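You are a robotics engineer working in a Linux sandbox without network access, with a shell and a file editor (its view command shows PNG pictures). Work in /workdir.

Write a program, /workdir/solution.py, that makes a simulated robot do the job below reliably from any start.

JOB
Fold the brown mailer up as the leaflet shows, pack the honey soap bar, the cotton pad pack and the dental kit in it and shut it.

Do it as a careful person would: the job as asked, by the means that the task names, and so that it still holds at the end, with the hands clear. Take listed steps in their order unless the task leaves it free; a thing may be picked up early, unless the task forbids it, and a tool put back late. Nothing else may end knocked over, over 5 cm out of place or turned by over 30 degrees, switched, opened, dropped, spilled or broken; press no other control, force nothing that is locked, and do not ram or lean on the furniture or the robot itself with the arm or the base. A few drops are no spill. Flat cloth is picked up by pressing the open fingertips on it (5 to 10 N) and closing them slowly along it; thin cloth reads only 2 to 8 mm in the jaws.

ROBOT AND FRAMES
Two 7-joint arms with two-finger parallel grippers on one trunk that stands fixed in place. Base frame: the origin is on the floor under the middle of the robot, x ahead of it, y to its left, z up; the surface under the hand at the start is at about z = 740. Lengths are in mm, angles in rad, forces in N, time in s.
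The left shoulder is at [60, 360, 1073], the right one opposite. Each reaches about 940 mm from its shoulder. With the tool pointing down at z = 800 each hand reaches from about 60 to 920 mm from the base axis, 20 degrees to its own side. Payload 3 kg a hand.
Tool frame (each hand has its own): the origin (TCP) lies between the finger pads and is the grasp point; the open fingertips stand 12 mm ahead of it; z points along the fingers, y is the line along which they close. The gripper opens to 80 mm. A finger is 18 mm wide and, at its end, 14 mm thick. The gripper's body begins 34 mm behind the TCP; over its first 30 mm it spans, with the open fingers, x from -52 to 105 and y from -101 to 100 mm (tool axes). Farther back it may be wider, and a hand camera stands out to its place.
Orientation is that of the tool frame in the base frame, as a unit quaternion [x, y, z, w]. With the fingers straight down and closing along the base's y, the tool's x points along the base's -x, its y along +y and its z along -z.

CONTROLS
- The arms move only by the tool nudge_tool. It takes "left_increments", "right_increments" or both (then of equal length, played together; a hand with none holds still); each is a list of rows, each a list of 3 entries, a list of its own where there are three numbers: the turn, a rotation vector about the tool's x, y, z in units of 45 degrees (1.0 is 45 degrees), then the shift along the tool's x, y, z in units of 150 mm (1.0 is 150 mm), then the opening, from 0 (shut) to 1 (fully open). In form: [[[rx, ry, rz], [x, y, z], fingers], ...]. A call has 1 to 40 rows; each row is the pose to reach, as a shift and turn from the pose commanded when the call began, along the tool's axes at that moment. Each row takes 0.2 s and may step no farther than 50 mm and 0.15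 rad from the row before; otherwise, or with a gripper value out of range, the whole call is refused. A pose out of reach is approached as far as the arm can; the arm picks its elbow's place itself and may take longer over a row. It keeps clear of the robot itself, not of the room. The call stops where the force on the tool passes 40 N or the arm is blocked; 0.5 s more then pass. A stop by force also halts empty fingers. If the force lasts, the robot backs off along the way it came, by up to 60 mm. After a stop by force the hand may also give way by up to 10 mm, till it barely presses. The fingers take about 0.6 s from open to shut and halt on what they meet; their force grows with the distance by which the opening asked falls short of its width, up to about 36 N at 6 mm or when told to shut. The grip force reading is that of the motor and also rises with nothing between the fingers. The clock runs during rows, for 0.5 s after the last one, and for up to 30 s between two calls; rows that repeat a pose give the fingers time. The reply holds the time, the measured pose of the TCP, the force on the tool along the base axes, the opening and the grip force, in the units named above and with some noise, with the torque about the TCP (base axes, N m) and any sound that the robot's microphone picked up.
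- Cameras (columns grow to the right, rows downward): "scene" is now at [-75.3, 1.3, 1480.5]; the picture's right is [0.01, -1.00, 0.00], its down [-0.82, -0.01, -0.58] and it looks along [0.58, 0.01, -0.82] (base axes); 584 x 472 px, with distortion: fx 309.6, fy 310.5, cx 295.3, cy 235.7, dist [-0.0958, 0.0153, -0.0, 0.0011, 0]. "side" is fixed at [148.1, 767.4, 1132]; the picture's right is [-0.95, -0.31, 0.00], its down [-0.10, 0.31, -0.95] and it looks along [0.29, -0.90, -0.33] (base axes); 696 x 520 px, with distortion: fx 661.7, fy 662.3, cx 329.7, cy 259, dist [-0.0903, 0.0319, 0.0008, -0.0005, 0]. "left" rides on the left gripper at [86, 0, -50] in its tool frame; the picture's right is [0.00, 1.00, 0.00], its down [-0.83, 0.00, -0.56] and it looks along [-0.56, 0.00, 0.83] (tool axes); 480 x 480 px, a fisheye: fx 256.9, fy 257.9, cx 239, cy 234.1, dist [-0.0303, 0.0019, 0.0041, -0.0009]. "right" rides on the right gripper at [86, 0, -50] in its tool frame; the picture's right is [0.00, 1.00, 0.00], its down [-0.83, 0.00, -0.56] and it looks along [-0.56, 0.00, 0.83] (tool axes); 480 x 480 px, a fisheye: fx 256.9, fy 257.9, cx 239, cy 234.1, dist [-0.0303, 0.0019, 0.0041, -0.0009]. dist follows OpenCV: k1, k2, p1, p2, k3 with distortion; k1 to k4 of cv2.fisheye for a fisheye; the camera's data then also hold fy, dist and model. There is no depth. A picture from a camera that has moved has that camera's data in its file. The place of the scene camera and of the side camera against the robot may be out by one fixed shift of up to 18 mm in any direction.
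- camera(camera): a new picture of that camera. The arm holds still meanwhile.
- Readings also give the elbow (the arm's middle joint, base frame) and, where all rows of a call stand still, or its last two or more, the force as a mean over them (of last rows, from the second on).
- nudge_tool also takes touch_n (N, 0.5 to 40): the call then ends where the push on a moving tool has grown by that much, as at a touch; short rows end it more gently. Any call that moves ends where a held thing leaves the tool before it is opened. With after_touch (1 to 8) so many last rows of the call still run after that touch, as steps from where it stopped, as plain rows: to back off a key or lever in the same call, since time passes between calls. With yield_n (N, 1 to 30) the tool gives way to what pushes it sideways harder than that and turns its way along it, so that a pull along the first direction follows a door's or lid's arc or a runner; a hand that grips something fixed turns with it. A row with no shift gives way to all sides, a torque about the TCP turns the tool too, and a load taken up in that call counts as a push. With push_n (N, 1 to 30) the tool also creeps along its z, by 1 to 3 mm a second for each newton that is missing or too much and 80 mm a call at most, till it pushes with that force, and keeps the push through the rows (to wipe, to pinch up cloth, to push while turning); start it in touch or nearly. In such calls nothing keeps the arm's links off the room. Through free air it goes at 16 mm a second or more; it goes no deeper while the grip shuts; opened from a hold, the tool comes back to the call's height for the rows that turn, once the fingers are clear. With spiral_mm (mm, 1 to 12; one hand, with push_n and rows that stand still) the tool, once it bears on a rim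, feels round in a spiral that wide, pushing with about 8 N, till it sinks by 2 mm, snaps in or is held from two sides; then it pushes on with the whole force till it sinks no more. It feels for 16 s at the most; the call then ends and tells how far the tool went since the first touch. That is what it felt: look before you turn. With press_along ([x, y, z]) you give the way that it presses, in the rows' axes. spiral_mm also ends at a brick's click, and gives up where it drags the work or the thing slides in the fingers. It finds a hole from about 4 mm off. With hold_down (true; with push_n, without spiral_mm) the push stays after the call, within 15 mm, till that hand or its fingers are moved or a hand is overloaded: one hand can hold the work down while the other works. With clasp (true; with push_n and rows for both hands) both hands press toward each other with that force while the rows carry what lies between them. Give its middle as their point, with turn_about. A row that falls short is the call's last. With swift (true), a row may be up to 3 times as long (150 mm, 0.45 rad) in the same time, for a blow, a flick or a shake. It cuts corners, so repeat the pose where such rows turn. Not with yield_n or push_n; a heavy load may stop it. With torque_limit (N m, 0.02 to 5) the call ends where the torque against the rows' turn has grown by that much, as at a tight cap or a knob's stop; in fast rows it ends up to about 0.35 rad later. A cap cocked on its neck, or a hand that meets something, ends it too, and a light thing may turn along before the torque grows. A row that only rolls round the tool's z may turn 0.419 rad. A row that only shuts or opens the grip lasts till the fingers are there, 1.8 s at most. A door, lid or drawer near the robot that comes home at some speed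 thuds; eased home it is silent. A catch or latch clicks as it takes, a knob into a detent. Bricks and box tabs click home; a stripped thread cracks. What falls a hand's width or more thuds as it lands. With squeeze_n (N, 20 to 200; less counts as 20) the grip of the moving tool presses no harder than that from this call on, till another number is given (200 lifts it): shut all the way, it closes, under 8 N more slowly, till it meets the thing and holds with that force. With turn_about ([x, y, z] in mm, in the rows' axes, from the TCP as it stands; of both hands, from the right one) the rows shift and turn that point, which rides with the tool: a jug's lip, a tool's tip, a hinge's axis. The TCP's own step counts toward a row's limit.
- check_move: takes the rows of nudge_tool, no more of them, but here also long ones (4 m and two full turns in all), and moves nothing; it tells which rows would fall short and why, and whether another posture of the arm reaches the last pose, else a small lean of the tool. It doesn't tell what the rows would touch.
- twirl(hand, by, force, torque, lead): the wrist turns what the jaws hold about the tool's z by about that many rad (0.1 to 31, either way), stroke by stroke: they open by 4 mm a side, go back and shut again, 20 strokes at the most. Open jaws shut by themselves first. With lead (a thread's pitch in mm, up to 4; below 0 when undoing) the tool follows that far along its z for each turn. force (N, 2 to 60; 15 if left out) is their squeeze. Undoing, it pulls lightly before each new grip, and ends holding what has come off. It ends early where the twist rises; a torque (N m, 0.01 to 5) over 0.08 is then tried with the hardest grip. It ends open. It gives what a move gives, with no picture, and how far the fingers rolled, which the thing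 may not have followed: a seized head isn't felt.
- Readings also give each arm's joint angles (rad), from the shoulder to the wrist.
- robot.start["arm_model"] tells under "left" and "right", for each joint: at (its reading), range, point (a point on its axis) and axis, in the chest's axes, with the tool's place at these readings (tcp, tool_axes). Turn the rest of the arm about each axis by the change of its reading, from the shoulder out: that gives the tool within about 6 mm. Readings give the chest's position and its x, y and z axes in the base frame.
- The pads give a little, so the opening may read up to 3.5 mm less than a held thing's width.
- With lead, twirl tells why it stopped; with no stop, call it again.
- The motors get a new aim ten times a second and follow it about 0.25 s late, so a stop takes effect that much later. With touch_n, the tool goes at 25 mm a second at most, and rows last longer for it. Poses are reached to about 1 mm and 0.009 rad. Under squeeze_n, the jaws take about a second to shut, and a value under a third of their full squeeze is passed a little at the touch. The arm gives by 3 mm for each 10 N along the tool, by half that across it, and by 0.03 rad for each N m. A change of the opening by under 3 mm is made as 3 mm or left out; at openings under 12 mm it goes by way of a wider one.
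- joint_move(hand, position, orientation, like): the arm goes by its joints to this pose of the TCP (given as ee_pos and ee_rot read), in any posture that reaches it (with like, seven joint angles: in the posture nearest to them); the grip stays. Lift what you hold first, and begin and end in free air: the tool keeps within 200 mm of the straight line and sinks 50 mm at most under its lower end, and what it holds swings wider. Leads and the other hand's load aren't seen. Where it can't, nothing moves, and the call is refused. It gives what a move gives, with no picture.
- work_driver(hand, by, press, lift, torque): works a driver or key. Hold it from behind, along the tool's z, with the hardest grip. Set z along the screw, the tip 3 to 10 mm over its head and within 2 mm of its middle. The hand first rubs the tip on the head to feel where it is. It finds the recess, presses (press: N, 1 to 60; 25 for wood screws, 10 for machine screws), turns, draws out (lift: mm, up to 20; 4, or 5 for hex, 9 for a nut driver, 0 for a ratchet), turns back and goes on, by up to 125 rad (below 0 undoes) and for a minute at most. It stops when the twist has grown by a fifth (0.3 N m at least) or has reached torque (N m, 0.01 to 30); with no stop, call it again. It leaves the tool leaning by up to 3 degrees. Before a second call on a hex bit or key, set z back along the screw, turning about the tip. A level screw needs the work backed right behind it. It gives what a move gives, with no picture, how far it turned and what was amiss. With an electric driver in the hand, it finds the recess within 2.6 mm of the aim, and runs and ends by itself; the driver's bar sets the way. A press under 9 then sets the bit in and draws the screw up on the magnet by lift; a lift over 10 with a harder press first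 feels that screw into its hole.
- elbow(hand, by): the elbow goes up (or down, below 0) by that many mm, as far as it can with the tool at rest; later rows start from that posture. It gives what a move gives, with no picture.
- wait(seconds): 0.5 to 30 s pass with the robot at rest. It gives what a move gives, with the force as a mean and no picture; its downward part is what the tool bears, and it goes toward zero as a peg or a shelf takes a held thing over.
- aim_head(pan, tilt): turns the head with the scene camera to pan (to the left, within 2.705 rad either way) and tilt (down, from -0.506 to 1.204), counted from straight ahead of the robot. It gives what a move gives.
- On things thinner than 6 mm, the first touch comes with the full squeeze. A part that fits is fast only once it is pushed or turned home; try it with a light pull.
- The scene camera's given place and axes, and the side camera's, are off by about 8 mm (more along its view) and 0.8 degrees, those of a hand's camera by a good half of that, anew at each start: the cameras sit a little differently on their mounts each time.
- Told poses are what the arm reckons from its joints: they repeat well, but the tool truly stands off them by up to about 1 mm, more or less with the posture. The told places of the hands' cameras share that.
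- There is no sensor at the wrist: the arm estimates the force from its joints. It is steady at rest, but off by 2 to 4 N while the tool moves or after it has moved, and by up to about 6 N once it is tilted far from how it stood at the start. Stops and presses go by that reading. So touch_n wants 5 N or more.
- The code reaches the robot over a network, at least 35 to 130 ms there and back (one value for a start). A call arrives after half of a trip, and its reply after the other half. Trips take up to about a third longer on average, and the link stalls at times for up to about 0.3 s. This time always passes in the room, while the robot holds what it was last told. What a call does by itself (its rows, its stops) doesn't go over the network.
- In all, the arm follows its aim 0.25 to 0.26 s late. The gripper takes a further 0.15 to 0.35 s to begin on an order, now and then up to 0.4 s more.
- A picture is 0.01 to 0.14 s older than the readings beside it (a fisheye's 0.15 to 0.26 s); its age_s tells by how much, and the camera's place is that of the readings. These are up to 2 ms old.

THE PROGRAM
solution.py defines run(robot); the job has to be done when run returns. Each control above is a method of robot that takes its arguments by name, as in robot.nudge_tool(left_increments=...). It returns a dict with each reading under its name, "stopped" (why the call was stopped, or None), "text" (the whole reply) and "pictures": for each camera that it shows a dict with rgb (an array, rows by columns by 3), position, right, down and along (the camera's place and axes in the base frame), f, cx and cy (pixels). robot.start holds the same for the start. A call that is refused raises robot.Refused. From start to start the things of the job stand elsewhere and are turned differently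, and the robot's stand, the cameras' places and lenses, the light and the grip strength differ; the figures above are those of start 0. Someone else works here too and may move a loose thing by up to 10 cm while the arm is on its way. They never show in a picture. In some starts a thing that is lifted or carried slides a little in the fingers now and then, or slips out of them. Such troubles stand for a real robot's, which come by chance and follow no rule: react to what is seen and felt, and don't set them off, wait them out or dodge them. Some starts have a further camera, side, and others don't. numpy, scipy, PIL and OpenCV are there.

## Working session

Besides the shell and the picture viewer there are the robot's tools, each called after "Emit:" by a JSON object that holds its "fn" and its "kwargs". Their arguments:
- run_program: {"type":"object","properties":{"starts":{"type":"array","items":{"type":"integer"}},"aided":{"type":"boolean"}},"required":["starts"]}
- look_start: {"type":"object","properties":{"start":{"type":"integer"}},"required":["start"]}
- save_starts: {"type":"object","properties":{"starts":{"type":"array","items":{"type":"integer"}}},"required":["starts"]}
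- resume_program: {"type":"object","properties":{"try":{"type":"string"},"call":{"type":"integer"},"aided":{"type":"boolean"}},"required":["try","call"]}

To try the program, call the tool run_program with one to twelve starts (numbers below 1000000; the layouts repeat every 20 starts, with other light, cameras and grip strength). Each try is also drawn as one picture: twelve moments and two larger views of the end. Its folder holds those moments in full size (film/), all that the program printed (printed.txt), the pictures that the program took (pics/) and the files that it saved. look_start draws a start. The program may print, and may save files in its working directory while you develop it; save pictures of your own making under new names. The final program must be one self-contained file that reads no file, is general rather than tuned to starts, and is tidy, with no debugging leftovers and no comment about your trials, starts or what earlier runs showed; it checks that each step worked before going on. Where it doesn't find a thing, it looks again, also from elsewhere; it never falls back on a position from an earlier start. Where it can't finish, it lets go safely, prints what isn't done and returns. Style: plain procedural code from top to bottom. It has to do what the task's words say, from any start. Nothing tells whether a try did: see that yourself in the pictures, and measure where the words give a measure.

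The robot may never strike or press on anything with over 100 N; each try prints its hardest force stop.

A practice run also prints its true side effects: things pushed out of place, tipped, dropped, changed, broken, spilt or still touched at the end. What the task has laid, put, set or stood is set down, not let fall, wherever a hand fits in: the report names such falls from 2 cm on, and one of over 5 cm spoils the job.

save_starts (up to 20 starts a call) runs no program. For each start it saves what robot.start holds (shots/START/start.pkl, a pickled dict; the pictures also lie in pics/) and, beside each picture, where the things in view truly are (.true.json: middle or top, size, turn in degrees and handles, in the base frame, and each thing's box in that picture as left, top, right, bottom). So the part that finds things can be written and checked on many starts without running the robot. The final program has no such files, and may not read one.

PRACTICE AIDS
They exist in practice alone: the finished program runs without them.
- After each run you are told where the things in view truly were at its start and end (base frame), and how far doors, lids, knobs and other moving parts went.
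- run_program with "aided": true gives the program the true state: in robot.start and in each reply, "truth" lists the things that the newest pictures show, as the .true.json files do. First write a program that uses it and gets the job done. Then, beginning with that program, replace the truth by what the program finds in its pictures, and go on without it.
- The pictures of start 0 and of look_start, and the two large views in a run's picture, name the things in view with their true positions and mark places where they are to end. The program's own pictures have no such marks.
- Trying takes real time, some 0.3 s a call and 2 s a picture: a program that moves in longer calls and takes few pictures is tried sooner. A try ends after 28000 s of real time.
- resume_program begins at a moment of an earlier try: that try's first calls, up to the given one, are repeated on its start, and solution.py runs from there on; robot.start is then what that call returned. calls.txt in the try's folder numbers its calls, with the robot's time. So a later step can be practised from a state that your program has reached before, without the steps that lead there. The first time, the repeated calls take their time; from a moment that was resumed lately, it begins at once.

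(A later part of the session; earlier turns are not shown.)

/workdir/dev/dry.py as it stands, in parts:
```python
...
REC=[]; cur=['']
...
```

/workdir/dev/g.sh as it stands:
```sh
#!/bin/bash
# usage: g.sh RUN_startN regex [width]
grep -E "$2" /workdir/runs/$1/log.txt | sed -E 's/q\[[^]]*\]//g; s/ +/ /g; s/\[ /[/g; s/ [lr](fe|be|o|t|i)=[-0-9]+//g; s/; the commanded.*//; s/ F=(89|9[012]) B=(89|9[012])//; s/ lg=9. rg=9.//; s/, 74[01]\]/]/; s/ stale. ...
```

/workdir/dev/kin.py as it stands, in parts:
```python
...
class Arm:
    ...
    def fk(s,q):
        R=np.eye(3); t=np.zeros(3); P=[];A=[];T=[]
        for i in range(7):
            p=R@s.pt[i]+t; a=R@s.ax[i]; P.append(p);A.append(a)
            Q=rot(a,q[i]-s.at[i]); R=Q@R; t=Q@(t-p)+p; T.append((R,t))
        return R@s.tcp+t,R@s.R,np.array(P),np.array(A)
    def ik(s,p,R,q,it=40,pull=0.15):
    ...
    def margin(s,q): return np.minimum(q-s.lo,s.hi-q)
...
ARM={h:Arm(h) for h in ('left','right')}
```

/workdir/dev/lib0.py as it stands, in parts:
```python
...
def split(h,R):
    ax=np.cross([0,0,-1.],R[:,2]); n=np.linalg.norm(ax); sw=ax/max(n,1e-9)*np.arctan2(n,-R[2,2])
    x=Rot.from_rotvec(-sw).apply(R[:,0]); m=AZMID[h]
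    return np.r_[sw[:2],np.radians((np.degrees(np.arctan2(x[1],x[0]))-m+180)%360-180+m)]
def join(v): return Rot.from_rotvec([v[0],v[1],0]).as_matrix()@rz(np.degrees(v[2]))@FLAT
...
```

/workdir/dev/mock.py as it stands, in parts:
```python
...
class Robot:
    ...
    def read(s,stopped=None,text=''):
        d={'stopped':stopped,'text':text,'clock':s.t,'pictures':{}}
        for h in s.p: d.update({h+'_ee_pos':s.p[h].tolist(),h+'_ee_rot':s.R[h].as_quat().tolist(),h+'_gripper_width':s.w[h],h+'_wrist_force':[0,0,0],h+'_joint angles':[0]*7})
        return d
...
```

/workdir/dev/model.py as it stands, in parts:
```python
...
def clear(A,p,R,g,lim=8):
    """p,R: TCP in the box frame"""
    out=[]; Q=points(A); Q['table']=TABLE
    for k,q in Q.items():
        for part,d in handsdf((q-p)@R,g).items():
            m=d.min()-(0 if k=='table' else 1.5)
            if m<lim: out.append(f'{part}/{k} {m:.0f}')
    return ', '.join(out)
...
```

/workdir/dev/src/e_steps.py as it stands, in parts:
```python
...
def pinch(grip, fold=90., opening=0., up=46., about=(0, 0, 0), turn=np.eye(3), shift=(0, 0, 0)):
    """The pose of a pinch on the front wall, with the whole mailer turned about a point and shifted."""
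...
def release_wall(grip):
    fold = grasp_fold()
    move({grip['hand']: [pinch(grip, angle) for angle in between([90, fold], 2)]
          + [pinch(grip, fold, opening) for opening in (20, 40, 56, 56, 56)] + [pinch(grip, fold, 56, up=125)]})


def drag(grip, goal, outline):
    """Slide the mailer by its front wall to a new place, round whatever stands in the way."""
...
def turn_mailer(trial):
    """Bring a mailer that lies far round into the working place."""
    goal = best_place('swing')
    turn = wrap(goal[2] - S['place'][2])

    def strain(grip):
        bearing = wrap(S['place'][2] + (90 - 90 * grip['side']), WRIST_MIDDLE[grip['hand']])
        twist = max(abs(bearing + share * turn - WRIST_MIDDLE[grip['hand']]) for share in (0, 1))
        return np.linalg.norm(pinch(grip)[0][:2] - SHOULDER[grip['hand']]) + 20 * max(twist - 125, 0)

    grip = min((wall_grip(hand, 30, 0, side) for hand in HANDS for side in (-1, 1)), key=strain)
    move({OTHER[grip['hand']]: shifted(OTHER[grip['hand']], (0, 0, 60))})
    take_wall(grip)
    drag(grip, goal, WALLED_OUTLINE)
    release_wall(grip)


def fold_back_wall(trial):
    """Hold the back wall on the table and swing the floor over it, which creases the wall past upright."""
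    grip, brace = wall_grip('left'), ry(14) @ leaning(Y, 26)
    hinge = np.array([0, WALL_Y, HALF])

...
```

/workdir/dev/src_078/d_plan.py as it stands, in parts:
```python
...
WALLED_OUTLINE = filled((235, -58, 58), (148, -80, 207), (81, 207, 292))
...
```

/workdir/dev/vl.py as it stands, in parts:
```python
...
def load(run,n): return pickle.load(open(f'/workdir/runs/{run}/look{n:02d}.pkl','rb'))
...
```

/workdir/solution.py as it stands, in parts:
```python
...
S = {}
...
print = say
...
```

```bash
cd /workdir; cat dev/build.sh; dev/build.sh; cat > dev/t_turn.py <<'E'
import sys,pickle,glob; import numpy as np
sys.path.insert(0,'/workdir/dev')
from kin import ARM
from scipy.spatial.transform import Rotation as R
np.set_printoptions(precision=2,suppress=True,linewidth=200)
G={}; exec(compile(open('/workdir/solution.py').read(),'solution.py','exec'),G); S=G['S']
for run in ('080_start87','078_start69','080_start92'):
  L=[pickle.load(open(f,'rb')) for f in sorted(glob.glob(f'/workdir/runs/{run}/look*.pkl'))]
  d=next(d for d in L if d['what']=='fold up the front wall')
  for out in (0,1):
    S.clear(); S.update(pickle.loads(pickle.dumps(d['S']))); S['fold']['front']=71; S['place']=np.array([*d['truth']['brown mailer']['centre'][:2],d['truth']['brown mailer']['yaw']],float)
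    Q={}
    for h in G['HANDS']:
        p,A,_=G['parked'](h); S['aim'][h]=(p,A,80.)
        Q[h],e=ARM[h].ik(p,A,np.array(G['POSTURES'][h][out]),pull=0)
    def move(ways,step=45.,**k):
        rows=G['rows_through']({h:w if isinstance(w,list) else [w] for h,w in ways.items()},step)
        for h,rs in rows.items():
            lo=9; dq=0; er=0; dev=0; mg=9
            for p,A,o in rs:
                q,e=ARM[h].ik(p,A,Q[h],it=12,pull=0); lo=min(lo,abs(q[5])); dq=max(dq,abs(q-Q[h]).max()); er=max(er,e); mg=min(mg,ARM[h].margin(q).min())
                pm=ARM[h].fk((q+Q[h])/2)[0]; dev=max(dev,np.linalg.norm(pm-(p+ARM[h].fk(Q[h])[0])/2)); Q[h]=q
            S['aim'][h]=rs[-1]
            print('  ',sys._getframe(1).f_code.co_name,h,len(rs),f'minq6 {lo:.2f} dq {dq:.2f} err {er:.1f} dev {dev:.1f} margin {mg:.2f}',Q[h])
    G['move']=move; G['width']=lambda h:3
    print(run,'out',out); G['turn_mailer'](0)
E
python3 dev/t_turn.py
```

```text
#!/bin/bash
# usage: dev/build.sh [extra dev files...]
cd /workdir/dev
cat src/*.py "$@" > /workdir/solution.py
python3 -m py_compile /workdir/solution.py && python3 -m pyflakes /workdir/solution.py 2>/dev/null
080_start87 out 0
   turn_mailer left 5 minq6 1.06 dq 0.07 err 0.0 dev 0.2 margin 1.10 [ 0.58  0.12 -0.01  1.89  0.    1.13 -0.65]
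   take_wall right 22 minq6 0.75 dq 0.18 err 0.0 dev 0.3 margin 0.74 [ 0.36  0.64  0.06  1.92 -0.17  0.75  1.21]
   take_wall right 4 minq6 0.75 dq 0.00 err 0.0 dev 0.0 margin 0.87 [ 0.36  0.64  0.06  1.92 -0.17  0.75  1.21]
   take_wall right 3 minq6 0.50 dq 0.08 err 0.0 dev 0.2 margin 0.89 [ 0.28  0.58  0.11  2.07 -0.12  0.5   1.14]
   drag right 27 minq6 0.16 dq 0.10 err 0.0 dev 0.1 margin 0.22 [-0.39  0.23  0.46  2.82 -0.71  0.16 -0.87]
   release_wall right 12 minq6 0.02 dq 0.86 err 13.8 dev 9.1 margin 0.00 [ 0.33 -0.2  -0.16  3.04 -0.4   0.13 -1.08]
080_start87 out 1
   turn_mailer left 5 minq6 1.43 dq 0.05 err 0.0 dev 0.3 margin 0.80 [-0.67  0.91  1.66  1.82 -0.91  1.48 -0.07]
   take_wall right 22 minq6 1.04 dq 0.16 err 0.0 dev 0.4 margin 0.11 [ 2.75 -0.94 -2.24  1.86 -0.95  1.04  1.66]
   take_wall right 4 minq6 1.04 dq 0.00 err 0.0 dev 0.0 margin 0.11 [ 2.75 -0.94 -2.24  1.86 -0.95  1.04  1.66]
   take_wall right 3 minq6 0.81 dq 0.08 err 0.0 dev 0.2 margin 0.16 [ 2.63 -0.9  -2.22  2.   -1.04  0.81  1.7 ]
   drag right 27 minq6 0.66 dq 0.11 err 0.0 dev 0.1 margin 0.25 [ 1.88 -0.71 -1.96  2.72 -1.44  0.66 -0.42]
   release_wall right 12 minq6 0.44 dq 0.25 err 0.0 dev 4.2 margin 0.10 [ 1.31 -0.55 -1.36  2.94 -1.34  0.52 -0.45]
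078_start69 out 0
   turn_mailer left 5 minq6 1.01 dq 0.08 err 0.0 dev 0.3 margin 0.84 [ 0.58 -0.09 -0.02  2.15 -0.    1.08 -0.66]
   take_wall right 15 minq6 0.51 dq 0.25 err 0.0 dev 0.6 margin 0.49 [ 0.22  0.45  0.32  2.32 -0.66  0.51  0.79]
   take_wall right 4 minq6 0.51 dq 0.00 err 0.0 dev 0.0 margin 0.71 [ 0.22  0.45  0.32  2.32 -0.66  0.51  0.79]
   take_wall right 3 minq6 0.39 dq 0.07 err 0.0 dev 0.2 margin 0.66 [ 0.04  0.46  0.42  2.38 -0.51  0.39  0.58]
   drag right 21 minq6 0.22 dq 0.14 err 0.0 dev 0.1 margin 0.28 [-0.43  0.29  0.61  2.75 -0.84  0.22 -0.64]
   release_wall right 12 minq6 0.05 dq 0.68 err 0.0 dev 5.1 margin 0.03 [ 0.15 -0.17  0.27  3.01 -0.11  0.13 -1.12]
078_start69 out 1
   turn_mailer left 5 minq6 1.42 dq 0.06 err 0.0 dev 0.3 margin 0.77 [-0.92  0.94  1.84  2.08 -0.9   1.47 -0.02]
   take_wall right 15 minq6 0.85 dq 0.22 err 0.0 dev 0.7 margin 0.16 [ 2.71 -0.75 -2.18  2.26 -1.18  0.85  1.09]
   take_wall right 4 minq6 0.85 dq 0.00 err 0.0 dev 0.0 margin 0.16 [ 2.71 -0.75 -2.18  2.26 -1.18  0.85  1.09]
   take_wall right 3 minq6 0.71 dq 0.05 err 0.0 dev 0.1 margin 0.20 [ 2.57 -0.79 -2.14  2.3  -1.16  0.71  0.99]
   drag right 21 minq6 0.62 dq 0.15 err 0.0 dev 0.1 margin 0.30 [ 2.09 -0.68 -2.    2.68 -1.38  0.63 -0.32]
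   release_wall right 12 minq6 0.39 dq 0.26 err 0.0 dev 4.4 margin 0.15 [ 1.51 -0.46 -1.37  2.89 -1.27  0.48 -0.33]
080_start92 out 0
   turn_mailer left 5 minq6 0.99 dq 0.08 err 0.0 dev 0.3 margin 0.63 [ 0.58 -0.29 -0.02  2.36 -0.01  1.07 -0.66]
   take_wall right 22 minq6 0.70 dq 0.19 err 0.0 dev 0.4 margin 0.39 [ 0.22  0.56  0.4   2.13 -0.42  0.7   1.58]
   take_wall right 4 minq6 0.70 dq 0.00 err 0.0 dev 0.0 margin 0.50 [ 0.22  0.56  0.4   2.13 -0.42  0.7   1.58]
   take_wall right 3 minq6 0.43 dq 0.09 err 0.0 dev 0.2 margin 0.49 [ 0.18  0.51  0.39  2.28 -0.46  0.43  1.59]
   drag right 39 minq6 0.29 dq 0.09 err 0.0 dev 0.0 margin 0.32 [-0.39  0.35  0.76  2.72 -0.98  0.29 -0.34]
   release_wall right 12 minq6 0.10 dq 0.67 err 0.0 dev 4.1 margin 0.06 [ 0.11 -0.17  0.57  2.97 -0.06  0.16 -0.91]
080_start92 out 1
   turn_mailer left 5 minq6 1.42 dq 0.06 err 0.0 dev 0.4 margin 0.71 [-1.13  0.99  1.99  2.28 -0.88  1.47  0.02]
   take_wall right 22 minq6 0.93 dq 0.18 err 3.7 dev 1.7 margin 0.00 [ 2.86 -0.82 -2.22  2.08 -0.92  0.93  1.88]
   take_wall right 4 minq6 0.93 dq 0.00 err 0.0 dev 0.0 margin 0.00 [ 2.86 -0.82 -2.22  2.08 -0.92  0.93  1.88]
   take_wall right 3 minq6 0.69 dq 0.08 err 0.0 dev 0.3 margin 0.03 [ 2.78 -0.77 -2.23  2.21 -1.05  0.69  1.96]
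   drag right 39 minq6 0.66 dq 0.10 err 0.0 dev 0.0 margin 0.09 [ 2.29 -0.72 -1.98  2.66 -1.39  0.66 -0.11]
   release_wall right 12 minq6 0.51 dq 0.23 err 0.0 dev 3.7 margin 0.18 [ 1.82 -0.5  -1.42  2.85 -1.29  0.57 -0.08]
```

```bash
cd /workdir; python3 - <<'E'
p='dev/src/e_steps.py'; s=open(p).read()
old="""    drag(grip, goal, WALLED_OUTLINE)
    release_wall(grip)


def fold_back_wall"""
new="""    drag(grip, goal, WALLED_OUTLINE)
    # So near its shoulder the hand cannot lean with the wall, so it stays upright and opens all the way.
    move({grip['hand']: [pinch(grip, 90, opening, up, shift=(0, -opening / 6, 0))
                         for opening, up in ((20, 46), (40, 46), (60, 46), (80, 46), (80, 46), (80, 46), (80, 110))]},
         step=10)


def fold_back_wall"""
assert old in s; open(p,'w').write(s.replace(old,new))
E
dev/build.sh; python3 dev/t_turn.py | grep -A6 'out 0' | grep -E 'out|drag|turn_mailer right'; cat dev/src/f_packing.py; sed -n '/^def look/,$p' dev/src/c2_looking.py
```

```text
080_start87 out 0
   drag right 27 minq6 0.16 dq 0.10 err 0.0 dev 0.1 margin 0.22 [-0.39  0.23  0.46  2.82 -0.71  0.16 -0.87]
   turn_mailer right 13 minq6 0.13 dq 0.27 err 0.0 dev 0.9 margin 0.11 [-0.59 -0.18  0.98  2.92  0.45  0.36 -1.69]
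078_start69 out 0
   drag right 21 minq6 0.22 dq 0.14 err 0.0 dev 0.1 margin 0.28 [-0.43  0.29  0.61  2.75 -0.84  0.22 -0.64]
   turn_mailer right 13 minq6 0.20 dq 0.39 err 0.0 dev 2.5 margin 0.15 [-0.71 -0.18  1.23  2.87  0.48  0.38 -1.58]
080_start92 out 0
   drag right 39 minq6 0.29 dq 0.09 err 0.0 dev 0.0 margin 0.32 [-0.39  0.35  0.76  2.72 -0.98  0.29 -0.34]
   turn_mailer right 13 minq6 0.27 dq 0.27 err 0.0 dev 0.8 margin 0.19 [-1.31  0.19  1.8   2.84 -0.51  0.39 -0.67]


# ---------------------------------------------------------------- packing

def packed(name):
    origin, turn = mailer_frame()
    x, y, _ = turn.T @ (seek_good(name)['top'] - origin)
    return abs(x) < 80 and abs(y) < 50


def pick_pose(name, good, opening, above=0.):
    """The kit is taken across its width near one end, the other two across their length."""
    turn, bearing, offset, lean = (0, 45, 38, 17) if name == KIT else (90, 130, 14, 3)
    toward = rz(wrap(good['state'][3] + turn, bearing, 180)) @ X
    axes = leaning(toward, lean)
    return good['top'] + offset * toward + (above - 7.5) * Z - axes @ TIPS, axes, opening


def drop_pose(name, opening, above=0.):
    """The hand's body does not fit into the box, so it is rolled to reach deeper."""
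    if name == KIT:
        return at((-38, np.interp(above, (0, 11), (-9, -14)), 40.5 + above), rz(-2.3) @ rx(8) @ outward('left'), opening)
    s = -1 if name == SOAP else 1
    return at((34 * s + 1, np.interp(above, (22, 38), (17, 11)), 25 + above), outward('left', 90, 3, -10 * s), opening)


def take_good(name):
    """Come down on one of the goods, checking on the way that it still lies there, and grip it."""
    good = seek_good(name)
    for above in (110, 40, 0):
        opening = min(good['width'] + 24, 80)
        move({'left': [pick_pose(name, good, opening, height) for height in (min(above + 40, 110), max(above, 14))]})
        if above == 0 and move({'left': pick_pose(name, good, opening)}, step=3, touch_n=8):
            raise Stopped(f'the fingers have landed on something beside the {name}')
        seen = find_good(name, [shoot('left')], good)
        if seen and above == 110:
            good = seen
        if not seen or np.linalg.norm(seen['top'] - good['top']) > 9:
            raise Stopped(f'the {name} is not where it was')
    set_fingers('left', 0, 7, squeeze_n=20)
    if abs(width('left') - good['width']) > 6:
        raise Stopped(f'the {name} is not between the fingers')
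    return good


def pack(name, trial):
    def held():
        return abs(width('left') - good['width']) < 6

    def set_down(pose):
        move({'left': pose(0)}, step=2, touch_n=6)
        S['carrying'] = False
        set_fingers('left', good['width'] + 6, 5)
        move({'left': [pose(good['width'] + 6, 30), pose(good['width'] + 6, 110)]}, step=15)

    move({'right': shifted('right', (40, 0, 0))})
    good = take_good(name)
    S['carrying'] = True
    over_box = drop_pose(name, 0, 90)
    way = [pick_pose(name, good, 0, 20), pick_pose(name, good, 0, 120),
           (over_box[0] + mailer_frame()[1] @ (-200, -30, 0), *over_box[1:]), over_box]
    try:
        move({'left': way + [drop_pose(name, 0, 65)]}, step=30)
        if not held():
            raise Stopped(f'the {name} has slipped out')
        if move({'left': drop_pose(name, 0, 38)}, step=4, touch_n=8):
            raise Stopped(f'the {name} has met the rim')
    except Stopped:
        if held():
            passed = 1 + int(np.argmin([np.linalg.norm(pose[0] - measured('left')[0]) for pose in way]))
            move({'left': way[:passed][::-1]}, step=20)
            set_down(partial(pick_pose, name, good))
        raise
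    move({'left': [drop_pose(name, 0, 22), drop_pose(name, 0, 11)]}, step=4, touch_n=8)
    set_down(partial(drop_pose, name))
def look(outcomes=()):
    """Bring the mailer's place and folds up to date, looking from elsewhere where the model fits badly."""
    for vantage in VANTAGES:
        S['views'] = views_from(vantage)
        state, found = fit_mailer(S['views'], outcomes)
        if found > 0.55:
            S['place'] = state[[0, 1, 3]]
            S['fold'].update(zip(FOLDS, state[6:]))
        if found > 0.8:
            return
    if found <= 0.65:
        raise Unfinished('make out the mailer')


def tint_at(points, views):
    """The commonest tint at these points; in a hand's camera, only above its own fingers."""
    tints = []
    for view in views:
        pixels = project(view, points)
        tints.append(sample(view['tint'], pixels[(pixels[:, 1] < 280) | (view['name'] == 'scene')]))
    return commonest(np.vstack(tints))


def survey():
    """Find the flat mailer, learn from it how the cameras sit on their mounts, and map the table."""
    points, leeway = map_points(), np.array([30, 30, 2, 10] + [0.01] * (2 + len(FOLDS)))
    for head in (None, (0., 0.9), (-0.45, 0.9), (0.45, 0.9)):
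        move({hand: (np.array([420, -SIDE[hand] * 440, 1050.]), parked(hand)[1], 80) for hand in HANDS})
        if head:
            S['robot'].aim_head(pan=head[0], tilt=head[1])
        S['mount'], S['table tint'] = {camera: np.zeros(6) for camera in ('scene', *HANDS)}, {}
        views = [shoot('scene')]
        S['table tint']['scene'] = tint_at(points[np.all(abs(points[..., :2] - (650, 0)) < (250, 550), axis=2)], views)
        state, match = find_flat(MAILER, views, HALF)
        if match < 0.4:
            continue
        S['place'] = state[[0, 1, 3]]
        map_table(views[0])
        S['place'] = (state[:3] + rz(state[3]) @ (0, 50, 0)) * (1, 1, 0)
        for vantage in SURVEY_VANTAGES:
            move({hand: parked(hand, vantage) for hand in HANDS})
            views += [shoot(hand) for hand in HANDS]
        bare = (np.minimum(S['inside'], S['clear']) > 20) & (abs(np.linalg.norm(points - mailer_frame()[0], axis=2) - 320) < 90)
        for hand in HANDS:
            S['table tint'][hand] = tint_at(points[bare], [view for view in views if view['name'] == hand])
        state, _ = shift_to_fit(state, views[1:], (24, 8, 3))
        state, found = refine(MAILER, state, leeway, views, (12, 8, 5, 3, 3, 2, 2, 2), calibrate=True)
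        if found > 0.7:
            S['place'], S['table'] = state[[0, 1, 3]], state[2] - HALF
            return map_table(views[0])
    raise Unfinished('find the mailer')


# ---------------------------------------------------------------- looking for the goods

def find_good(name, views, expected=None):
    """Fit one of the goods, lying flat or on its long side. The tray's rim and shade hide its lowest 4 mm."""
    length, breadth, height = GOODS[name]
    guesses = [(expected['model'], expected['state'], expected['width'], 0.1)] if expected else []
    for across, up, favour in ((breadth, height, 0.), (height, breadth, -0.2)):
        model = good_model(name, length, across, up - 4)
        state, match = find_flat(model, views, 8 + model['half'], S['inside'] > 10)
        if match > (0.17 if len(views) > 1 else 0.35):
            guesses += [(model, state + (0, 0, 0, turn, 0, 0), across if name == KIT else length, favour)
                        for turn in (0, 90)]
    good, best = None, 0.15
    for model, guess, grip, favour in guesses:
        state, found = refine(model, guess, np.array([10, 10, 0.7, 10, 0.01, 0.01]), views, (12, 8, 5, 3, 2))
        if found + favour > best:
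            good = {'model': model, 'state': state, 'top': state[:3] + model['half'] * Z, 'width': grip}
            best = found + favour
    return good


def seek_good(name):
    for vantage in (None, *VANTAGES[1:], VANTAGES[0]):
        if vantage:
            S['views'] = views_from(vantage)
        for views in (S['views'], *([view] for view in S['views'])):
            good = find_good(name, views)
            if good:
                return good
    raise Unfinished(f'find the {name}')
```

```bash
cd /workdir; cat dev/dry.py | head -70; cat dev/aid_vision.py; dev/g.sh 080_start84 '^##' 200 | head -60
```

```text
"""dry run: records the rows of all steps with nominal fold angles"""
import sys; sys.path[:0]=['/workdir','/workdir/dev']
import numpy as np, glob
src=''.join(open(f).read() for f in sorted(glob.glob('/workdir/dev/src/*.py')))
G={}; exec(src,G); S=G['S']
REC=[]; cur=['']
def move(ways,step=45.,**o):
    rows=G['rows_through']({h:w if isinstance(w,list) else [w] for h,w in ways.items()},step)
    fn=sys._getframe(1).f_code.co_name
    for i in range(len(next(iter(rows.values())))):
        S['aim'].update({h:rows[h][i] for h in rows}); REC.append((cur[0],fn,dict(S['aim']),S['place'].copy(),dict(S['fold']),list(rows)))
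    return False
W={'w':3}
G.update(move=move,wait=lambda s:None,touch_down=lambda h,r:move({h:G['shifted'](h,(0,0,-5))}),hold_down=lambda h,p,s=0:move({h:G['shifted'](h,(0,0,-11))}),
 width=lambda h:W['w'],give=lambda h:np.array([0,-3.5,0]),measured=lambda h:S['aim'][h][:2],look_at_good=lambda n:None,
 route=lambda a,b,o:G['between']([a,[b[0],b[1],a[2]+G['wrap'](b[2]-a[2])]],8))
def play(start,places,goods):
    REC.clear(); G['best_place']=lambda s:np.array(places[s],float)
    S.update(place=np.array(start,float),table=740.,fold=dict.fromkeys(G['PANELS'],0.),clicks=0,locked=set(),carrying=False,goods={n:np.array(g,float) for n,g in zip(G['GOODS'],goods)})
    S['aim']={h:G['parked'](h) for h in G['HANDS']}; f=S['fold']
    def do(name,after={},/,**k):
        cur[0]=name+' '+' '.join(v.split()[-1] for v in k.values()); G[name](*k.values(),0); S['table']=740.; f.update(after); G['park']()
    do('fold_front_wall',{'front':69})
    if abs(G['wrap'](start[2]+90))>40: do('turn_mailer')
    do('fold_back_wall',{'back':66})
    for h in ('right','left'): do('fold_ears',{h+' front ear':94,h+' back ear':94},hand=h)
    for h in ('right','left'):
        do('crease_side',{h+' wall':30},hand=h); do('fold_side',{h+' wall':90,h+' top':82,h+' inner':97,'front':87,'back':87},hand=h); S['locked'].add(h)
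    do('bend_lid_back',{'lid':-41,'tuck':55})
    for n in G['GOODS']:
        W['w']=G['GOODS'][n][n==G['KIT']]; do('pack',name=n)
    W['w']=3
    do('move_mailer',stage='lid')
    for h in ('right','left'): do('fold_wing',{h+' wing':93},hand=h)
    do('raise_lid',{'lid':-7,'tuck':69}); do('shut_lid',{'lid':86,'tuck':92}); do('press_lid')
    return list(REC)
CASES={18:((505,-161,-86),dict(swing=(450,-170,-86),sides=(490,-170,-86),packing=(440,-140,-86),lid=(440,-120,-86)),[(500,195,753,-99),(578,167,752,-106),(648,143,752,-112)]),
 2:((403,-296,-85),dict(swing=(430,-270,-86),sides=(490,-260,-86),packing=(420,-230,-86),lid=(440,-130,-86)),[(520,83,753,-85),(439,83,752,-90),(360,83,752,-90)]),
 7:((587,-199,142),dict(swing=(450,-230,-86),sides=(510,-230,-86),packing=(450,-200,-86),lid=(450,-120,-86)),[(510,235,753,-20),(482,159,752,-20),(455,85,752,-20)])}


_look, _survey, _find_good, _repeat, _fit_mailer, _shoot = look, survey, find_good, repeat, fit_mailer, shoot
LOG['shots'], LOG['what'] = [], ['start']


def errors():
    if 'brown mailer' not in TR:
        return 'seen ' + ' '.join(f'{SHORT[k]}={v:.0f}' for k, v in S['fold'].items() if abs(v) > 4) + f" M{S['place']}"
    tp = true_place()
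    e = rz(tp[2]).T @ np.array([*(S['place'][:2] - tp[:2]), 0])
    return (state() + f" err{e[:2]}y{wrap(S['place'][2] - tp[2]):.1f} "
            + ' '.join(f"{SHORT[k]}{S['fold'][k] - v:+.0f}" for k, v in true_folds().items()
                       if 'brown mailer ' + NAMES[k] in LOG['fresh'] and abs(S['fold'][k] - v) > (3 if ' ' not in k else 8)))


def shoot(camera):
    LOG['shots'] = LOG['shots'][-6:] + [_shoot(camera)]
    return LOG['shots'][-1]


def fit_mailer(views, outcomes):
    result = _fit_mailer(views, outcomes)
    LOG['found'].append(f'{result[1]:.2f}')
    return result


def look(outcomes=()):
    LOG['fresh'], LOG['found'] = set(), []
    try:
        _look(outcomes)
    finally:
        what = LOG['what'][-1]
        keep(what, S['views'])
        say(f"LOOK{LOG['n']} c{LOG['calls']} t{S['reading']['clock']:.0f} {what}:", errors(), 'q', *LOG['found'],
            goods_text() if TR and ('pack' in what or 'lid' in what or 'tuck' in what) else '')


def survey():
    _survey()
    keep('survey', LOG['shots'])
    say('SURVEY', errors(), f"z{S['table']:.1f}", 'slide', slide_needed())


def find_good(name, views, expected=None):
    g = _find_good(name, views, expected)
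    if expected:
        keep('hover ' + name, views)
    e = g['top'] - TR[name]['centre'] - Z * GOODS[name][2] / 2 if g and name in TR else np.zeros(3)
    LOG['file'].write(f"{'## ' if not g or np.abs(e).max() > 7 else ''}good {name} {len(views)} {e} {g and (g['state'][:4], g['width'])}\n")
    return g


def repeat(what, *a, **k):
    LOG['what'].append(what)
    try:
        return _repeat(what, *a, **k)
    finally:
        LOG['what'].pop()
## SURVEY M[509, -272] y-71 t0 err[-0.5 0.2]y0.4 z739.3 slide [0. 0. 0.]
## LOOK2 c18 t28 touch the mailer: M[509, -272, 742] y-71 t0 err[-0.2 0.4]y0.4 q 0.95 
## LOOK3 c37 t89 fold up the front wall: F=69 M[510, -271, 742] y-71 t0 err[0. 0.6]y0.6 q 0.94 
## LOOK4 c61 t174 fold up the back wall: F=68 B=64 M[461, -209] y-80 t0 err[-0.1 0.3]y-0.4 q 0.90 
## LOOK5 c82 t245 fold in the right ears: F=69 B=67 M[461, -208] y-80 t0 err[-0.4 0.3]y0.1 q 0.91 
## LOOK6 c103 t320 fold in the left ears: F=69 B=68 M[462, -211] y-80 t0 err[-0.6 0.5]y-0.1 q 0.93 
## LOOK7 c116 t358 crease the right side: F=69 B=69 M[463, -213] y-80 t0 err[-0.6 0.4]y-0.2 q 0.93 
## LOOK8 c143 t430 lock the right side: F=86 B=90 M[463, -210] y-80 t0 err[-0.2 -0.2]y0.4 q 0.94 
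## LOOK9 c155 t461 crease the left side: M[462, -210] y-80 t0 err[-0.6 0. ]y0.6 q 0.93 
## LOOK10 c178 t519 lock the left side: M[463, -209] y-80 t0 err[-0.5 -0.1]y0.5 q 0.97 
## LOOK11 c194 t561 bend the lid back: L=-42 T=52 M[459, -260] y-86 t0 err[-0.2 0.6]y0.0 q 0.98 soap[-382 244 13]y30t0 pad[-353 165 12]y23t0 kit[-329 96 12]y17t0
## good honey soap bar 1 [-7.6 -1.2 0.6] (array([668.4, 136.8, 755.6, 123.5]), 66.0)
## LOOK15 c214 t602 pack the honey soap bar: L=-42 T=52 M[460, -260] y-86 t0 err[-0.2 0. ]y0.0 q 0.97 soap[-36 32 12]y0t0 pad[-353 164 12]y23t0 kit[-329 95 12]y17t0
## LOOK19 c233 t640 pack the cotton pad pack: L=-42 T=52 M[462, -257] y-85 t0 err[0.2 0.7]y0.1 q 0.98 soap[-36 32 12]y0t0 pad[39 32 11]y-1t0 kit[-325 99 12]y16t0
## LOOK23 c252 t675 pack the dental kit: L=-42 T=52 M[462, -257] y-85 t0 err[0.4 0.1]y0.1 q 0.98 soap[-35 32 12]y0t0 pad[39 31 11]y-1t0 kit[-4 -9 11]y0t0
## LOOK24 c262 t698 move the mailer: L=-41 T=52 M[440, -129] y-86 t0 err[-0.1 -0.2]y0.6 q 0.96 
## LOOK25 c274 t738 fold the right wing: L=-43 T=41 rg=93 M[436, -130] y-85 t0 err[-0.8 0.2]y-0.2 q 0.96 
## LOOK26 c286 t778 fold the left wing: L=-43 T=41 M[436, -131] y-85 t0 err[-0.4 -0.3]y0.1 q 0.98 
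## LOOK27 c298 t825 raise the lid: L=5 T=68 M[433, -129] y-85 t0 err[-0.3 0.2]y0.2 q 0.96 soap[-36 32 12]y1t0 pad[40 32 11]y-2t0 kit[-5 -8 11]y1t0
## LOOK28 c319 t872 put the tuck flap in: L=84 T=95 M[428, -130] y-85 t0 err[-0.6 0.2]y0.4 lg-13 rg+37 q 0.98 soap[-36 33 12]y0t0 pad[41 32 11]y-2t0 kit[-4 -8 11]y0t0
## LOOK29 c327 t896 press the lid home: L=91 T=88 M[428, -129] y-85 t0 err[-0. 0.]y0.4 lg-13 rg+37 q 0.98 soap[-35 33 12]y0t0 pad[42 31 11]y-2t0 kit[-3 -8 11]y0t0
## The mailer is folded, packed and shut.
```

```bash
cd /workdir; cat > dev/t_path.py <<'E'
"""kinematic replay of the side steps: where does the arm leave its path?"""
import sys; sys.path[:0]=['/workdir/dev']
import numpy as np
from dry import *
from kin import ARM
np.set_printoptions(precision=2,suppress=True,linewidth=200)
def check(place,verbose=True,steps=None):
    REC.clear()
    S.update(place=np.array(place,float),table=740.,fold=dict.fromkeys(G['PANELS'],0.),clicks=0,locked=set(),carrying=False)
    S['aim']={h:G['parked'](h) for h in G['HANDS']}; f=S['fold']; f.update(front=69,back=66)
    def do(name,after={},/,**k):
        cur[0]=name+' '+' '.join(v.split()[-1] for v in k.values()); G[name](*k.values(),0); f.update(after); G['park']()
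    for h in ('right','left'): do('fold_ears',{h+' front ear':94,h+' back ear':94},hand=h)
    for h in ('right','left'):
        do('crease_side',{h+' wall':30},hand=h); do('fold_side',{h+' wall':90,h+' top':82,h+' inner':97,'front':87,'back':87},hand=h); S['locked'].add(h)
    Q={}; last=None; res={}
    for step,fn,aim,pl,fo,hs in REC:
        if step!=last:
            for h in G['HANDS']:
                like=np.array(G['POSTURES'][h][1])
                if h not in Q or np.abs(Q[h]-like)[[1,4,5]].max()>=0.55:
                    p,A,_=G['parked'](h); Q[h],e=ARM[h].ik(p,A,like,pull=0)
            last=step
        for h in hs:
            p,A,o=aim[h]; q,e=ARM[h].ik(p,A,Q[h],it=8,pull=0)
            dev=np.linalg.norm(ARM[h].fk((q+Q[h])/2)[0]-(ARM[h].fk(q)[0]+ARM[h].fk(Q[h])[0])/2)
            if p[2]<740+170:
                r=res.setdefault((step,fn,h),[0,0,0,9,9]); r[:]=max(r[0],e),max(r[1],dev),max(r[2],abs(q-Q[h]).max()),min(r[3],q[5]),min(r[4],ARM[h].margin(q).min())
            Q[h]=q
    print('place',place)
    for k,r in res.items():
        if r[0]>3 or r[1]>4.5 or r[2]>0.6: print('   ',k,'err %.1f dev %.1f dq %.2f q6 %.2f margin %.2f'%tuple(r))
if __name__=='__main__':
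  for place in [(490,-165,-86),(461,-209,-80),(465,-170,-86),(480,-260,-86),(500,-290,-90),(470,-120,-86),(510,-190,-96)]: check(place)
E
python3 dev/t_path.py
```

```text
place (490, -165, -86)
    ('fold_side right', 'lock_side', 'right') err 16.2 dev 1.9 dq 0.33 q6 -0.03 margin 0.00
    ('crease_side left', 'crease_side', 'left') err 0.0 dev 4.6 dq 0.38 q6 -0.09 margin 0.44
place (461, -209, -80)
    ('crease_side left', 'crease_side', 'left') err 0.0 dev 13.6 dq 0.61 q6 -0.15 margin 0.18
place (465, -170, -86)
    ('crease_side right', 'release_wall', 'right') err 0.0 dev 11.4 dq 0.66 q6 0.17 margin 0.08
    ('crease_side right', 'park', 'right') err 17.1 dev 3.1 dq 0.37 q6 0.30 margin 0.00
    ('crease_side left', 'crease_side', 'left') err 507.0 dev 24.9 dq 0.62 q6 -0.58 margin 0.00
    ('crease_side left', 'release_wall', 'left') err 571.0 dev 0.5 dq 0.07 q6 -0.58 margin 0.00
    ('crease_side left', 'park', 'left') err 496.9 dev 4.6 dq 0.24 q6 -0.58 margin 0.00
place (480, -260, -86)
place (500, -290, -90)
place (470, -120, -86)
    ('crease_side right', 'take_wall', 'right') err 0.0 dev 10.8 dq 0.48 q6 0.01 margin 0.23
    ('fold_side right', 'take_wall', 'right') err 44.7 dev 7.5 dq 0.87 q6 -0.30 margin 0.00
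    ('fold_side right', 'release_wall', 'right') err 8.9 dev 5.1 dq 0.42 q6 -0.30 margin 0.00
    ('fold_side right', 'roll_side', 'right') err 0.0 dev 7.1 dq 0.60 q6 0.03 margin 0.09
    ('fold_side right', 'lock_side', 'right') err 457.9 dev 25.2 dq 0.81 q6 -0.58 margin 0.00
    ('fold_side right', 'park', 'right') err 47.0 dev 0.2 dq 0.23 q6 -0.58 margin 0.00
    ('crease_side left', 'crease_side', 'left') err 29.5 dev 1.9 dq 0.20 q6 -0.58 margin 0.00
place (510, -190, -96)
    ('fold_side right', 'release_wall', 'right') err 0.0 dev 5.4 dq 0.50 q6 -0.05 margin 0.17
    ('fold_side right', 'lock_side', 'right') err 26.0 dev 2.1 dq 0.36 q6 -0.10 margin 0.00
```

```bash
cd /workdir; for r in 078_start60 078_start64 078_start61 080_start84 080_start99 080_start97 080_start95; do echo == $r; grep -E 'crease_side|settle' runs/$r/log.txt | sed -E 's/ +/ /g; s/F\[[^]]*\]//g; s/[a-zA-Z]+=-?[0-9]+ ?//g' | awk '$1>100 && $1<160' | cut -c1-150; done
```

```text
== 078_start60
105 t320 settle:298 M[504, -192, 741] y-86 t0 
106 t323 take_wall:829 crease_side:1076 |r [ 62 -64 34]  w56 q[-0.7 -0.4 -0.1 -0.9] M[504, -192, 741] y-86 t0 
107 t325 take_wall:830 crease_side:1076 |r [ 62 -64 34]  w2.7 q[-0.7 -0.4 -0.1 -0.9] M[503, -193, 742] y-86 t0 
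108 t327 take_wall:833 crease_side:1076 |r [ 62 -57 35]  w2.7 q[-0.4 -0.3 0.2 -1.1] M[505, -193, 742] y-86 t0 
109 t331 crease_side:1077 |r [110 -57 50]  w2.7 q[ 0.5 1. 0.8 -2.7] M[507, -241, 827] y-85 t60 
110 t337 crease_side:1078 |r [110 -57 50]  w2.7 q[ 0.5 1. 0.8 -2.7] M[507, -241, 827] y-85 t60 
111 t341 crease_side:1079 |r [ 62 -57 35]  w2.7 q[-0.4 -0.3 0.3 -1.1] M[504, -192, 742] y-86 t0 
112 t344 release_wall:842 crease_side:1080 |r [ 62 -80 112]  w56 q[-1.2 -1. 0.4 -0.5] M[504, -194, 741] y-86 t0 
143 t423 take_wall:829 crease_side:1076 |l [-63 -58 35]  w56 q[ 1.1 -1.2 1.2 0. ] M[501, -192, 741] y-87 t0 
144 t425 take_wall:830 crease_side:1076 |l [-63 -58 35]  w2.7 q[ 1.1 -1.2 1.2 0. ] M[501, -192, 742] y-87 t0 
145 t426 take_wall:833 crease_side:1076 |l [-63 -58 35]  w2.7 q[ 1.1 -1.2 1.2 0. ] M[501, -192, 742] y-87 t0 
146 t430 crease_side:1077 |l [-110 -59 48]  w2.7 q[ 1. -2. 0.2 0.3] M[498, -142, 827] y-87 t60 
147 t436 crease_side:1078 |l [-111 -59 48]  w2.7 q[ 1. -2. 0.2 0.3] M[497, -141, 827] y-87 t60 
148 t440 crease_side:1079 |l [-63 -58 35]  w2.7 q[ 1. -1.1 1.2 0. ] M[501, -191, 742] y-87 t0 
149 t443 release_wall:842 crease_side:1080 |l [-63 -58 115]  w56 q[ 1.2 -1. 1.3 -0. ] M[501, -191, 741] y-87 t0 
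== 078_start64
155 t448 settle:298 M[459, -211, 741] y-80 t0 
156 t450 settle:298 M[459, -211, 741] y-80 t0 
157 t454 take_wall:829 crease_side:1076 |r [ 62 -65 35]  w56 q[-1.1 -1.2 -0.3 -0.2] M[459, -211, 741] y-80 t0 
158 t456 take_wall:830 crease_side:1076 |r [ 62 -65 35]  w3.0 q[-1.1 -1.2 -0.3 -0.2] M[459, -211, 741] y-80 t0 
159 t458 take_wall:833 crease_side:1076 |r [ 63 -57 36]  w3.0 q[-0.3 -0.6 0.2 -0.9] M[459, -211, 743] y-80 t1 
== 078_start61
105 t330 settle:298 M[491, -201, 741] y-86 t0 
106 t333 settle:298 M[491, -201, 741] y-86 t0 
107 t336 take_wall:829 crease_side:1076 |r [ 63 -65 35]  w56 q[-1.9 -1.8 1. -0.1] M[491, -201, 741] y-86 t0 
108 t338 take_wall:830 crease_side:1076 |r [ 63 -65 36]  w2.9 q[-1.9 -1.8 1. -0.1] M[490, -202, 742] y-87 t0 
109 t340 take_wall:833 crease_side:1076 |r [ 62 -59 36]  w2.9 q[-1.9 -1.5 1.1 -0.3] M[490, -201, 742] y-86 t0 
110 t344 crease_side:1077 |r [110 -59 50]  w2.9 q[-2. -1. 0.8 -1.4] M[492, -249, 827] y-85 t60 
111 t350 crease_side:1078 |r [110 -59 50]  w2.9 q[-2. -1. 0.8 -1.4] M[492, -249, 827] y-85 t60 
112 t354 crease_side:1079 |r [ 63 -59 36]  w2.9 q[-1.9 -1.5 1. -0.3] M[490, -202, 741] y-86 t0 
113 t358 release_wall:842 crease_side:1080 |r [ 63 -80 113]  w56 q[-1.5 -1.5 0.9 -0.3] M[490, -202, 741] y-86 t0 
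139 t429 settle:298 M[488, -205, 741] y-87 t0 
== 080_start84
104 t326 settle:298 M[462, -211, 741] y-80 t0 
105 t329 settle:298 M[462, -211, 741] y-80 t0 
106 t333 take_wall:830 crease_side:1077 |r [ 61 -65 36]  w56 q[-1. -1.1 -0.2 -0.4] M[462, -211, 741] y-80 t0 
107 t335 take_wall:831 crease_side:1077 |r [ 61 -65 36]  w2.9 q[-1. -1.1 -0.2 -0.4] M[463, -213, 742] y-80 t0 
108 t337 take_wall:834 crease_side:1077 |r [ 61 -58 37]  w2.9 q[-0.3 -0.6 0.2 -1. ] M[463, -212, 742] y-80 t0 
109 t342 crease_side:1078 |r [110 -58 53]  w2.9 q[ 0.7 0.7 0.8 -2.7] M[471, -260, 827] y-80 t60 
110 t347 crease_side:1079 |r [110 -58 53]  w2.9 q[ 0.7 0.7 0.8 -2.7] M[471, -260, 827] y-80 t60 
111 t351 crease_side:1080 |r [ 61 -58 37]  w2.9 q[-0.3 -0.6 0.2 -1. ] M[463, -213, 742] y-80 t0 
112 t355 release_wall:843 crease_side:1081 |r [ 61 -81 113]  w56 q[-0.9 -1.2 0.3 -0.5] M[463, -213, 741] y-80 t0 
144 t436 settle:298 M[463, -210, 741] y-80 t0 
145 t438 take_wall:830 crease_side:1077 |l [-62 -59 35]  w56 q[ 1. -1.1 1.2 0.2] M[463, -210, 741] y-80 t0 
146 t440 take_wall:831 crease_side:1077 |l [-62 -58 36]  w2.9 q[ 1. -1.1 1.2 0.2] M[463, -210, 742] y-80 t0 
147 t442 take_wall:834 crease_side:1077 |l [-62 -58 36]  w2.9 q[ 1. -1.1 1.2 0.2] M[463, -210, 742] y-80 t0 
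148 t446 crease_side:1078 |l [-110 -58 50]  w2.9 q[ 1.1 -2.5 0.3 1. ] M[453, -162, 827] y-80 t60 
149 t452 crease_side:1079 |l [-110 -58 50]  w2.9 q[ 1.1 -2.5 0.3 1. ] M[453, -162, 827] y-80 t60 
150 t456 crease_side:1080 |l [-63 -58 36]  w2.9 q[ 1. -1. 1.2 0.2] M[462, -210, 742] y-80 t0 
151 t459 release_wall:843 crease_side:1081 |l [-62 -58 115]  w56 q[ 1.1 -1. 1.3 0.2] M[462, -210, 741] y-80 t0 
== 080_start99
105 t316 settle:298 M[461, -211, 741] y-86 t0 
106 t319 settle:298 M[461, -211, 741] y-86 t0 
107 t323 take_wall:830 crease_side:1077 |r [ 62 -65 34]  w56 q[-1. -1.1 -0.2 -0.2] M[461, -211, 741] y-86 t0 
108 t325 take_wall:831 crease_side:1077 |r [ 62 -65 35]  w2.9 q[-1. -1.1 -0.2 -0.2] M[460, -212, 742] y-87 t0 
109 t326 take_wall:834 crease_side:1077 |r [ 62 -58 36]  w2.9 q[-0.3 -0.6 0.2 -0.9] M[459, -212, 742] y-87 t0 
110 t331 crease_side:1078 |r [110 -58 50]  w2.9 q[ 0.8 0.8 0.7 -2.7] M[462, -262, 827] y-86 t60 
111 t337 crease_side:1079 |r [110 -58 50]  w2.9 q[ 0.8 0.8 0.7 -2.7] M[463, -262, 827] y-86 t60 
112 t340 crease_side:1080 |r [ 62 -57 36]  w2.9 q[-0.3 -0.5 0.2 -0.9] M[460, -212, 742] y-87 t0 
113 t344 release_wall:843 crease_side:1081 |r [ 62 -81 112]  w56 q[-1. -1.2 0.4 -0.4] M[461, -213, 741] y-87 t0 
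145 t425 settle:298 M[461, -212, 741] y-86 t0 
146 t428 take_wall:830 crease_side:1077 |l [-63 -58 35]  w56 q[ 1.1 -1.1 1.2 0.1] M[461, -212, 741] y-86 t0 
147 t430 take_wall:831 crease_side:1077 |l [-63 -58 35]  w2.9 q[ 1.1 -1.1 1.2 0.1] M[461, -212, 742] y-86 t0 
148 t432 take_wall:834 crease_side:1077 |l [-63 -58 35]  w2.9 q[ 1.1 -1.1 1.2 0.1] M[461, -212, 742] y-86 t0 
149 t436 crease_side:1078 |l [-110 -58 50]  w2.9 q[ 1. -2.3 0.2 0.6] M[457, -162, 827] y-87 t60 
150 t442 crease_side:1079 |l [-110 -58 50]  w2.9 q[ 1. -2.3 0.2 0.6] M[457, -162, 827] y-87 t60 
151 t445 crease_side:1080 |l [-62 -58 36]  w2.9 q[ 1. -1.1 1.2 0.1] M[460, -213, 742] y-86 t0 
152 t449 release_wall:843 crease_side:1081 |l [-62 -57 114]  w56 q[ 1.1 -1. 1.3 0.1] M[460, -213, 741] y-86 t0 
== 080_start97
105 t315 settle:298 M[495, -211, 741] y-85 t0 
106 t318 take_wall:830 crease_side:1077 |r [ 63 -65 35]  w56 q[-1.9 -1.8 1.1 -0.2] M[495, -211, 741] y-85 t0 
107 t320 take_wall:831 crease_side:1077 |r [ 63 -66 36]  w2.9 q[-1.9 -1.8 1.1 -0.2] M[494, -213, 742] y-85 t0 
108 t322 take_wall:834 crease_side:1077 |r [ 63 -58 36]  w2.9 q[-1.9 -1.6 1.1 -0.4] M[495, -213, 742] y-85 t0 
109 t326 crease_side:1078 |r [111 -58 51]  w2.9 q[-2. -0.9 0.9 -1.4] M[498, -260, 827] y-84 t60 
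110 t332 crease_side:1079 |r [111 -58 51]  w2.9 q[-2. -0.9 0.9 -1.4] M[498, -260, 827] y-84 t60 
111 t335 crease_side:1080 |r [ 63 -58 37]  w2.9 q[-1.9 -1.5 1. -0.4] M[495, -213, 741] y-85 t0 
112 t339 release_wall:843 crease_side:1081 |r [ 62 -82 113]  w56 q[-1.5 -1.5 0.9 -0.3] M[496, -213, 741] y-85 t0 
144 t416 take_wall:830 crease_side:1077 |l [-62 -57 35]  w56 q[ 0.8 -0.9 1.1 0. ] M[498, -212, 741] y-84 t0 
145 t419 take_wall:831 crease_side:1077 |l [-62 -57 36]  w2.9 q[ 0.8 -0.9 1.1 0. ] M[500, -211, 742] y-84 t0 
146 t420 take_wall:834 crease_side:1077 |l [-62 -57 36]  w2.9 q[ 0.8 -0.9 1.1 0. ] M[499, -211, 742] y-84 t0 
147 t424 crease_side:1078 |l [-110 -58 50]  w2.9 q[ 1. -2.4 0.1 0.9] M[493, -162, 827] y-84 t60 
148 t430 crease_side:1079 |l [-110 -58 50]  w2.9 q[ 1. -2.4 0.1 0.9] M[493, -162, 827] y-84 t60 
149 t434 crease_side:1080 |l [-62 -57 36]  w2.9 q[ 0.8 -0.8 1.1 -0. ] M[499, -211, 742] y-84 t0 
150 t437 release_wall:843 crease_side:1081 |l [-62 -57 115]  w56 q[ 0.9 -0.8 1.2 -0.1] M[499, -211, 741] y-84 t0 
155 t443 settle:298 M[499, -211, 741] y-84 t0 
== 080_start95
104 t322 settle:298 M[495, -229, 741] y-86 t0 
105 t325 settle:298 M[495, -229, 741] y-86 t0 
106 t328 take_wall:830 crease_side:1077 |r [ 62 -65 35]  w56 q[-1.9 -1.8 0.9 -0.2] M[495, -229, 741] y-86 t0 
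107 t330 take_wall:831 crease_side:1077 |r [ 62 -65 36]  w2.8 q[-1.9 -1.8 0.9 -0.2] M[496, -231, 741] y-86 t0 
108 t331 take_wall:834 crease_side:1077 |r [ 63 -59 36]  w2.8 q[-1.9 -1.5 1. -0.4] M[495, -231, 741] y-86 t0 
109 t336 crease_side:1078 |r [111 -58 52]  w2.8 q[-2. -0.9 0.9 -1.4] M[499, -278, 826] y-85 t59 
110 t342 crease_side:1079 |r [111 -58 51]  w2.8 q[-2. -0.9 0.9 -1.4] M[499, -278, 826] y-85 t59 
111 t345 crease_side:1080 |r [ 63 -58 36]  w2.8 q[-1.9 -1.5 1. -0.4] M[496, -231, 741] y-86 t0 
112 t349 release_wall:843 crease_side:1081 |r [ 63 -82 113]  w56 q[-1.5 -1.5 0.9 -0.3] M[496, -231, 741] y-86 t0 
144 t429 take_wall:830 crease_side:1077 |l [-61 -58 36]  w56 q[ 1. -1.1 1.3 0.1] M[502, -227, 741] y-83 t0 
145 t431 take_wall:831 crease_side:1077 |l [-61 -58 36]  w2.8 q[ 1. -1.1 1.3 0.1] M[503, -227, 742] y-83 t0 
146 t432 take_wall:834 crease_side:1077 |l [-61 -58 36]  w2.8 q[ 1. -1.1 1.3 0.1] M[503, -227, 742] y-83 t0 
147 t437 crease_side:1078 |l [-110 -58 50]  w2.8 q[ 1. -2.2 0.2 0.6] M[497, -178, 827] y-84 t60 
148 t443 crease_side:1079 |l [-110 -58 50]  w2.8 q[ 1. -2.2 0.2 0.6] M[497, -178, 827] y-84 t60 
149 t446 crease_side:1080 |l [-62 -57 36]  w2.8 q[ 1. -1.1 1.2 0.1] M[503, -226, 742] y-83 t0 
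150 t450 release_wall:843 crease_side:1081 |l [-62 -58 115]  w56 q[ 1.1 -1. 1.3 0. ] M[503, -226, 741] y-83 t0 
```

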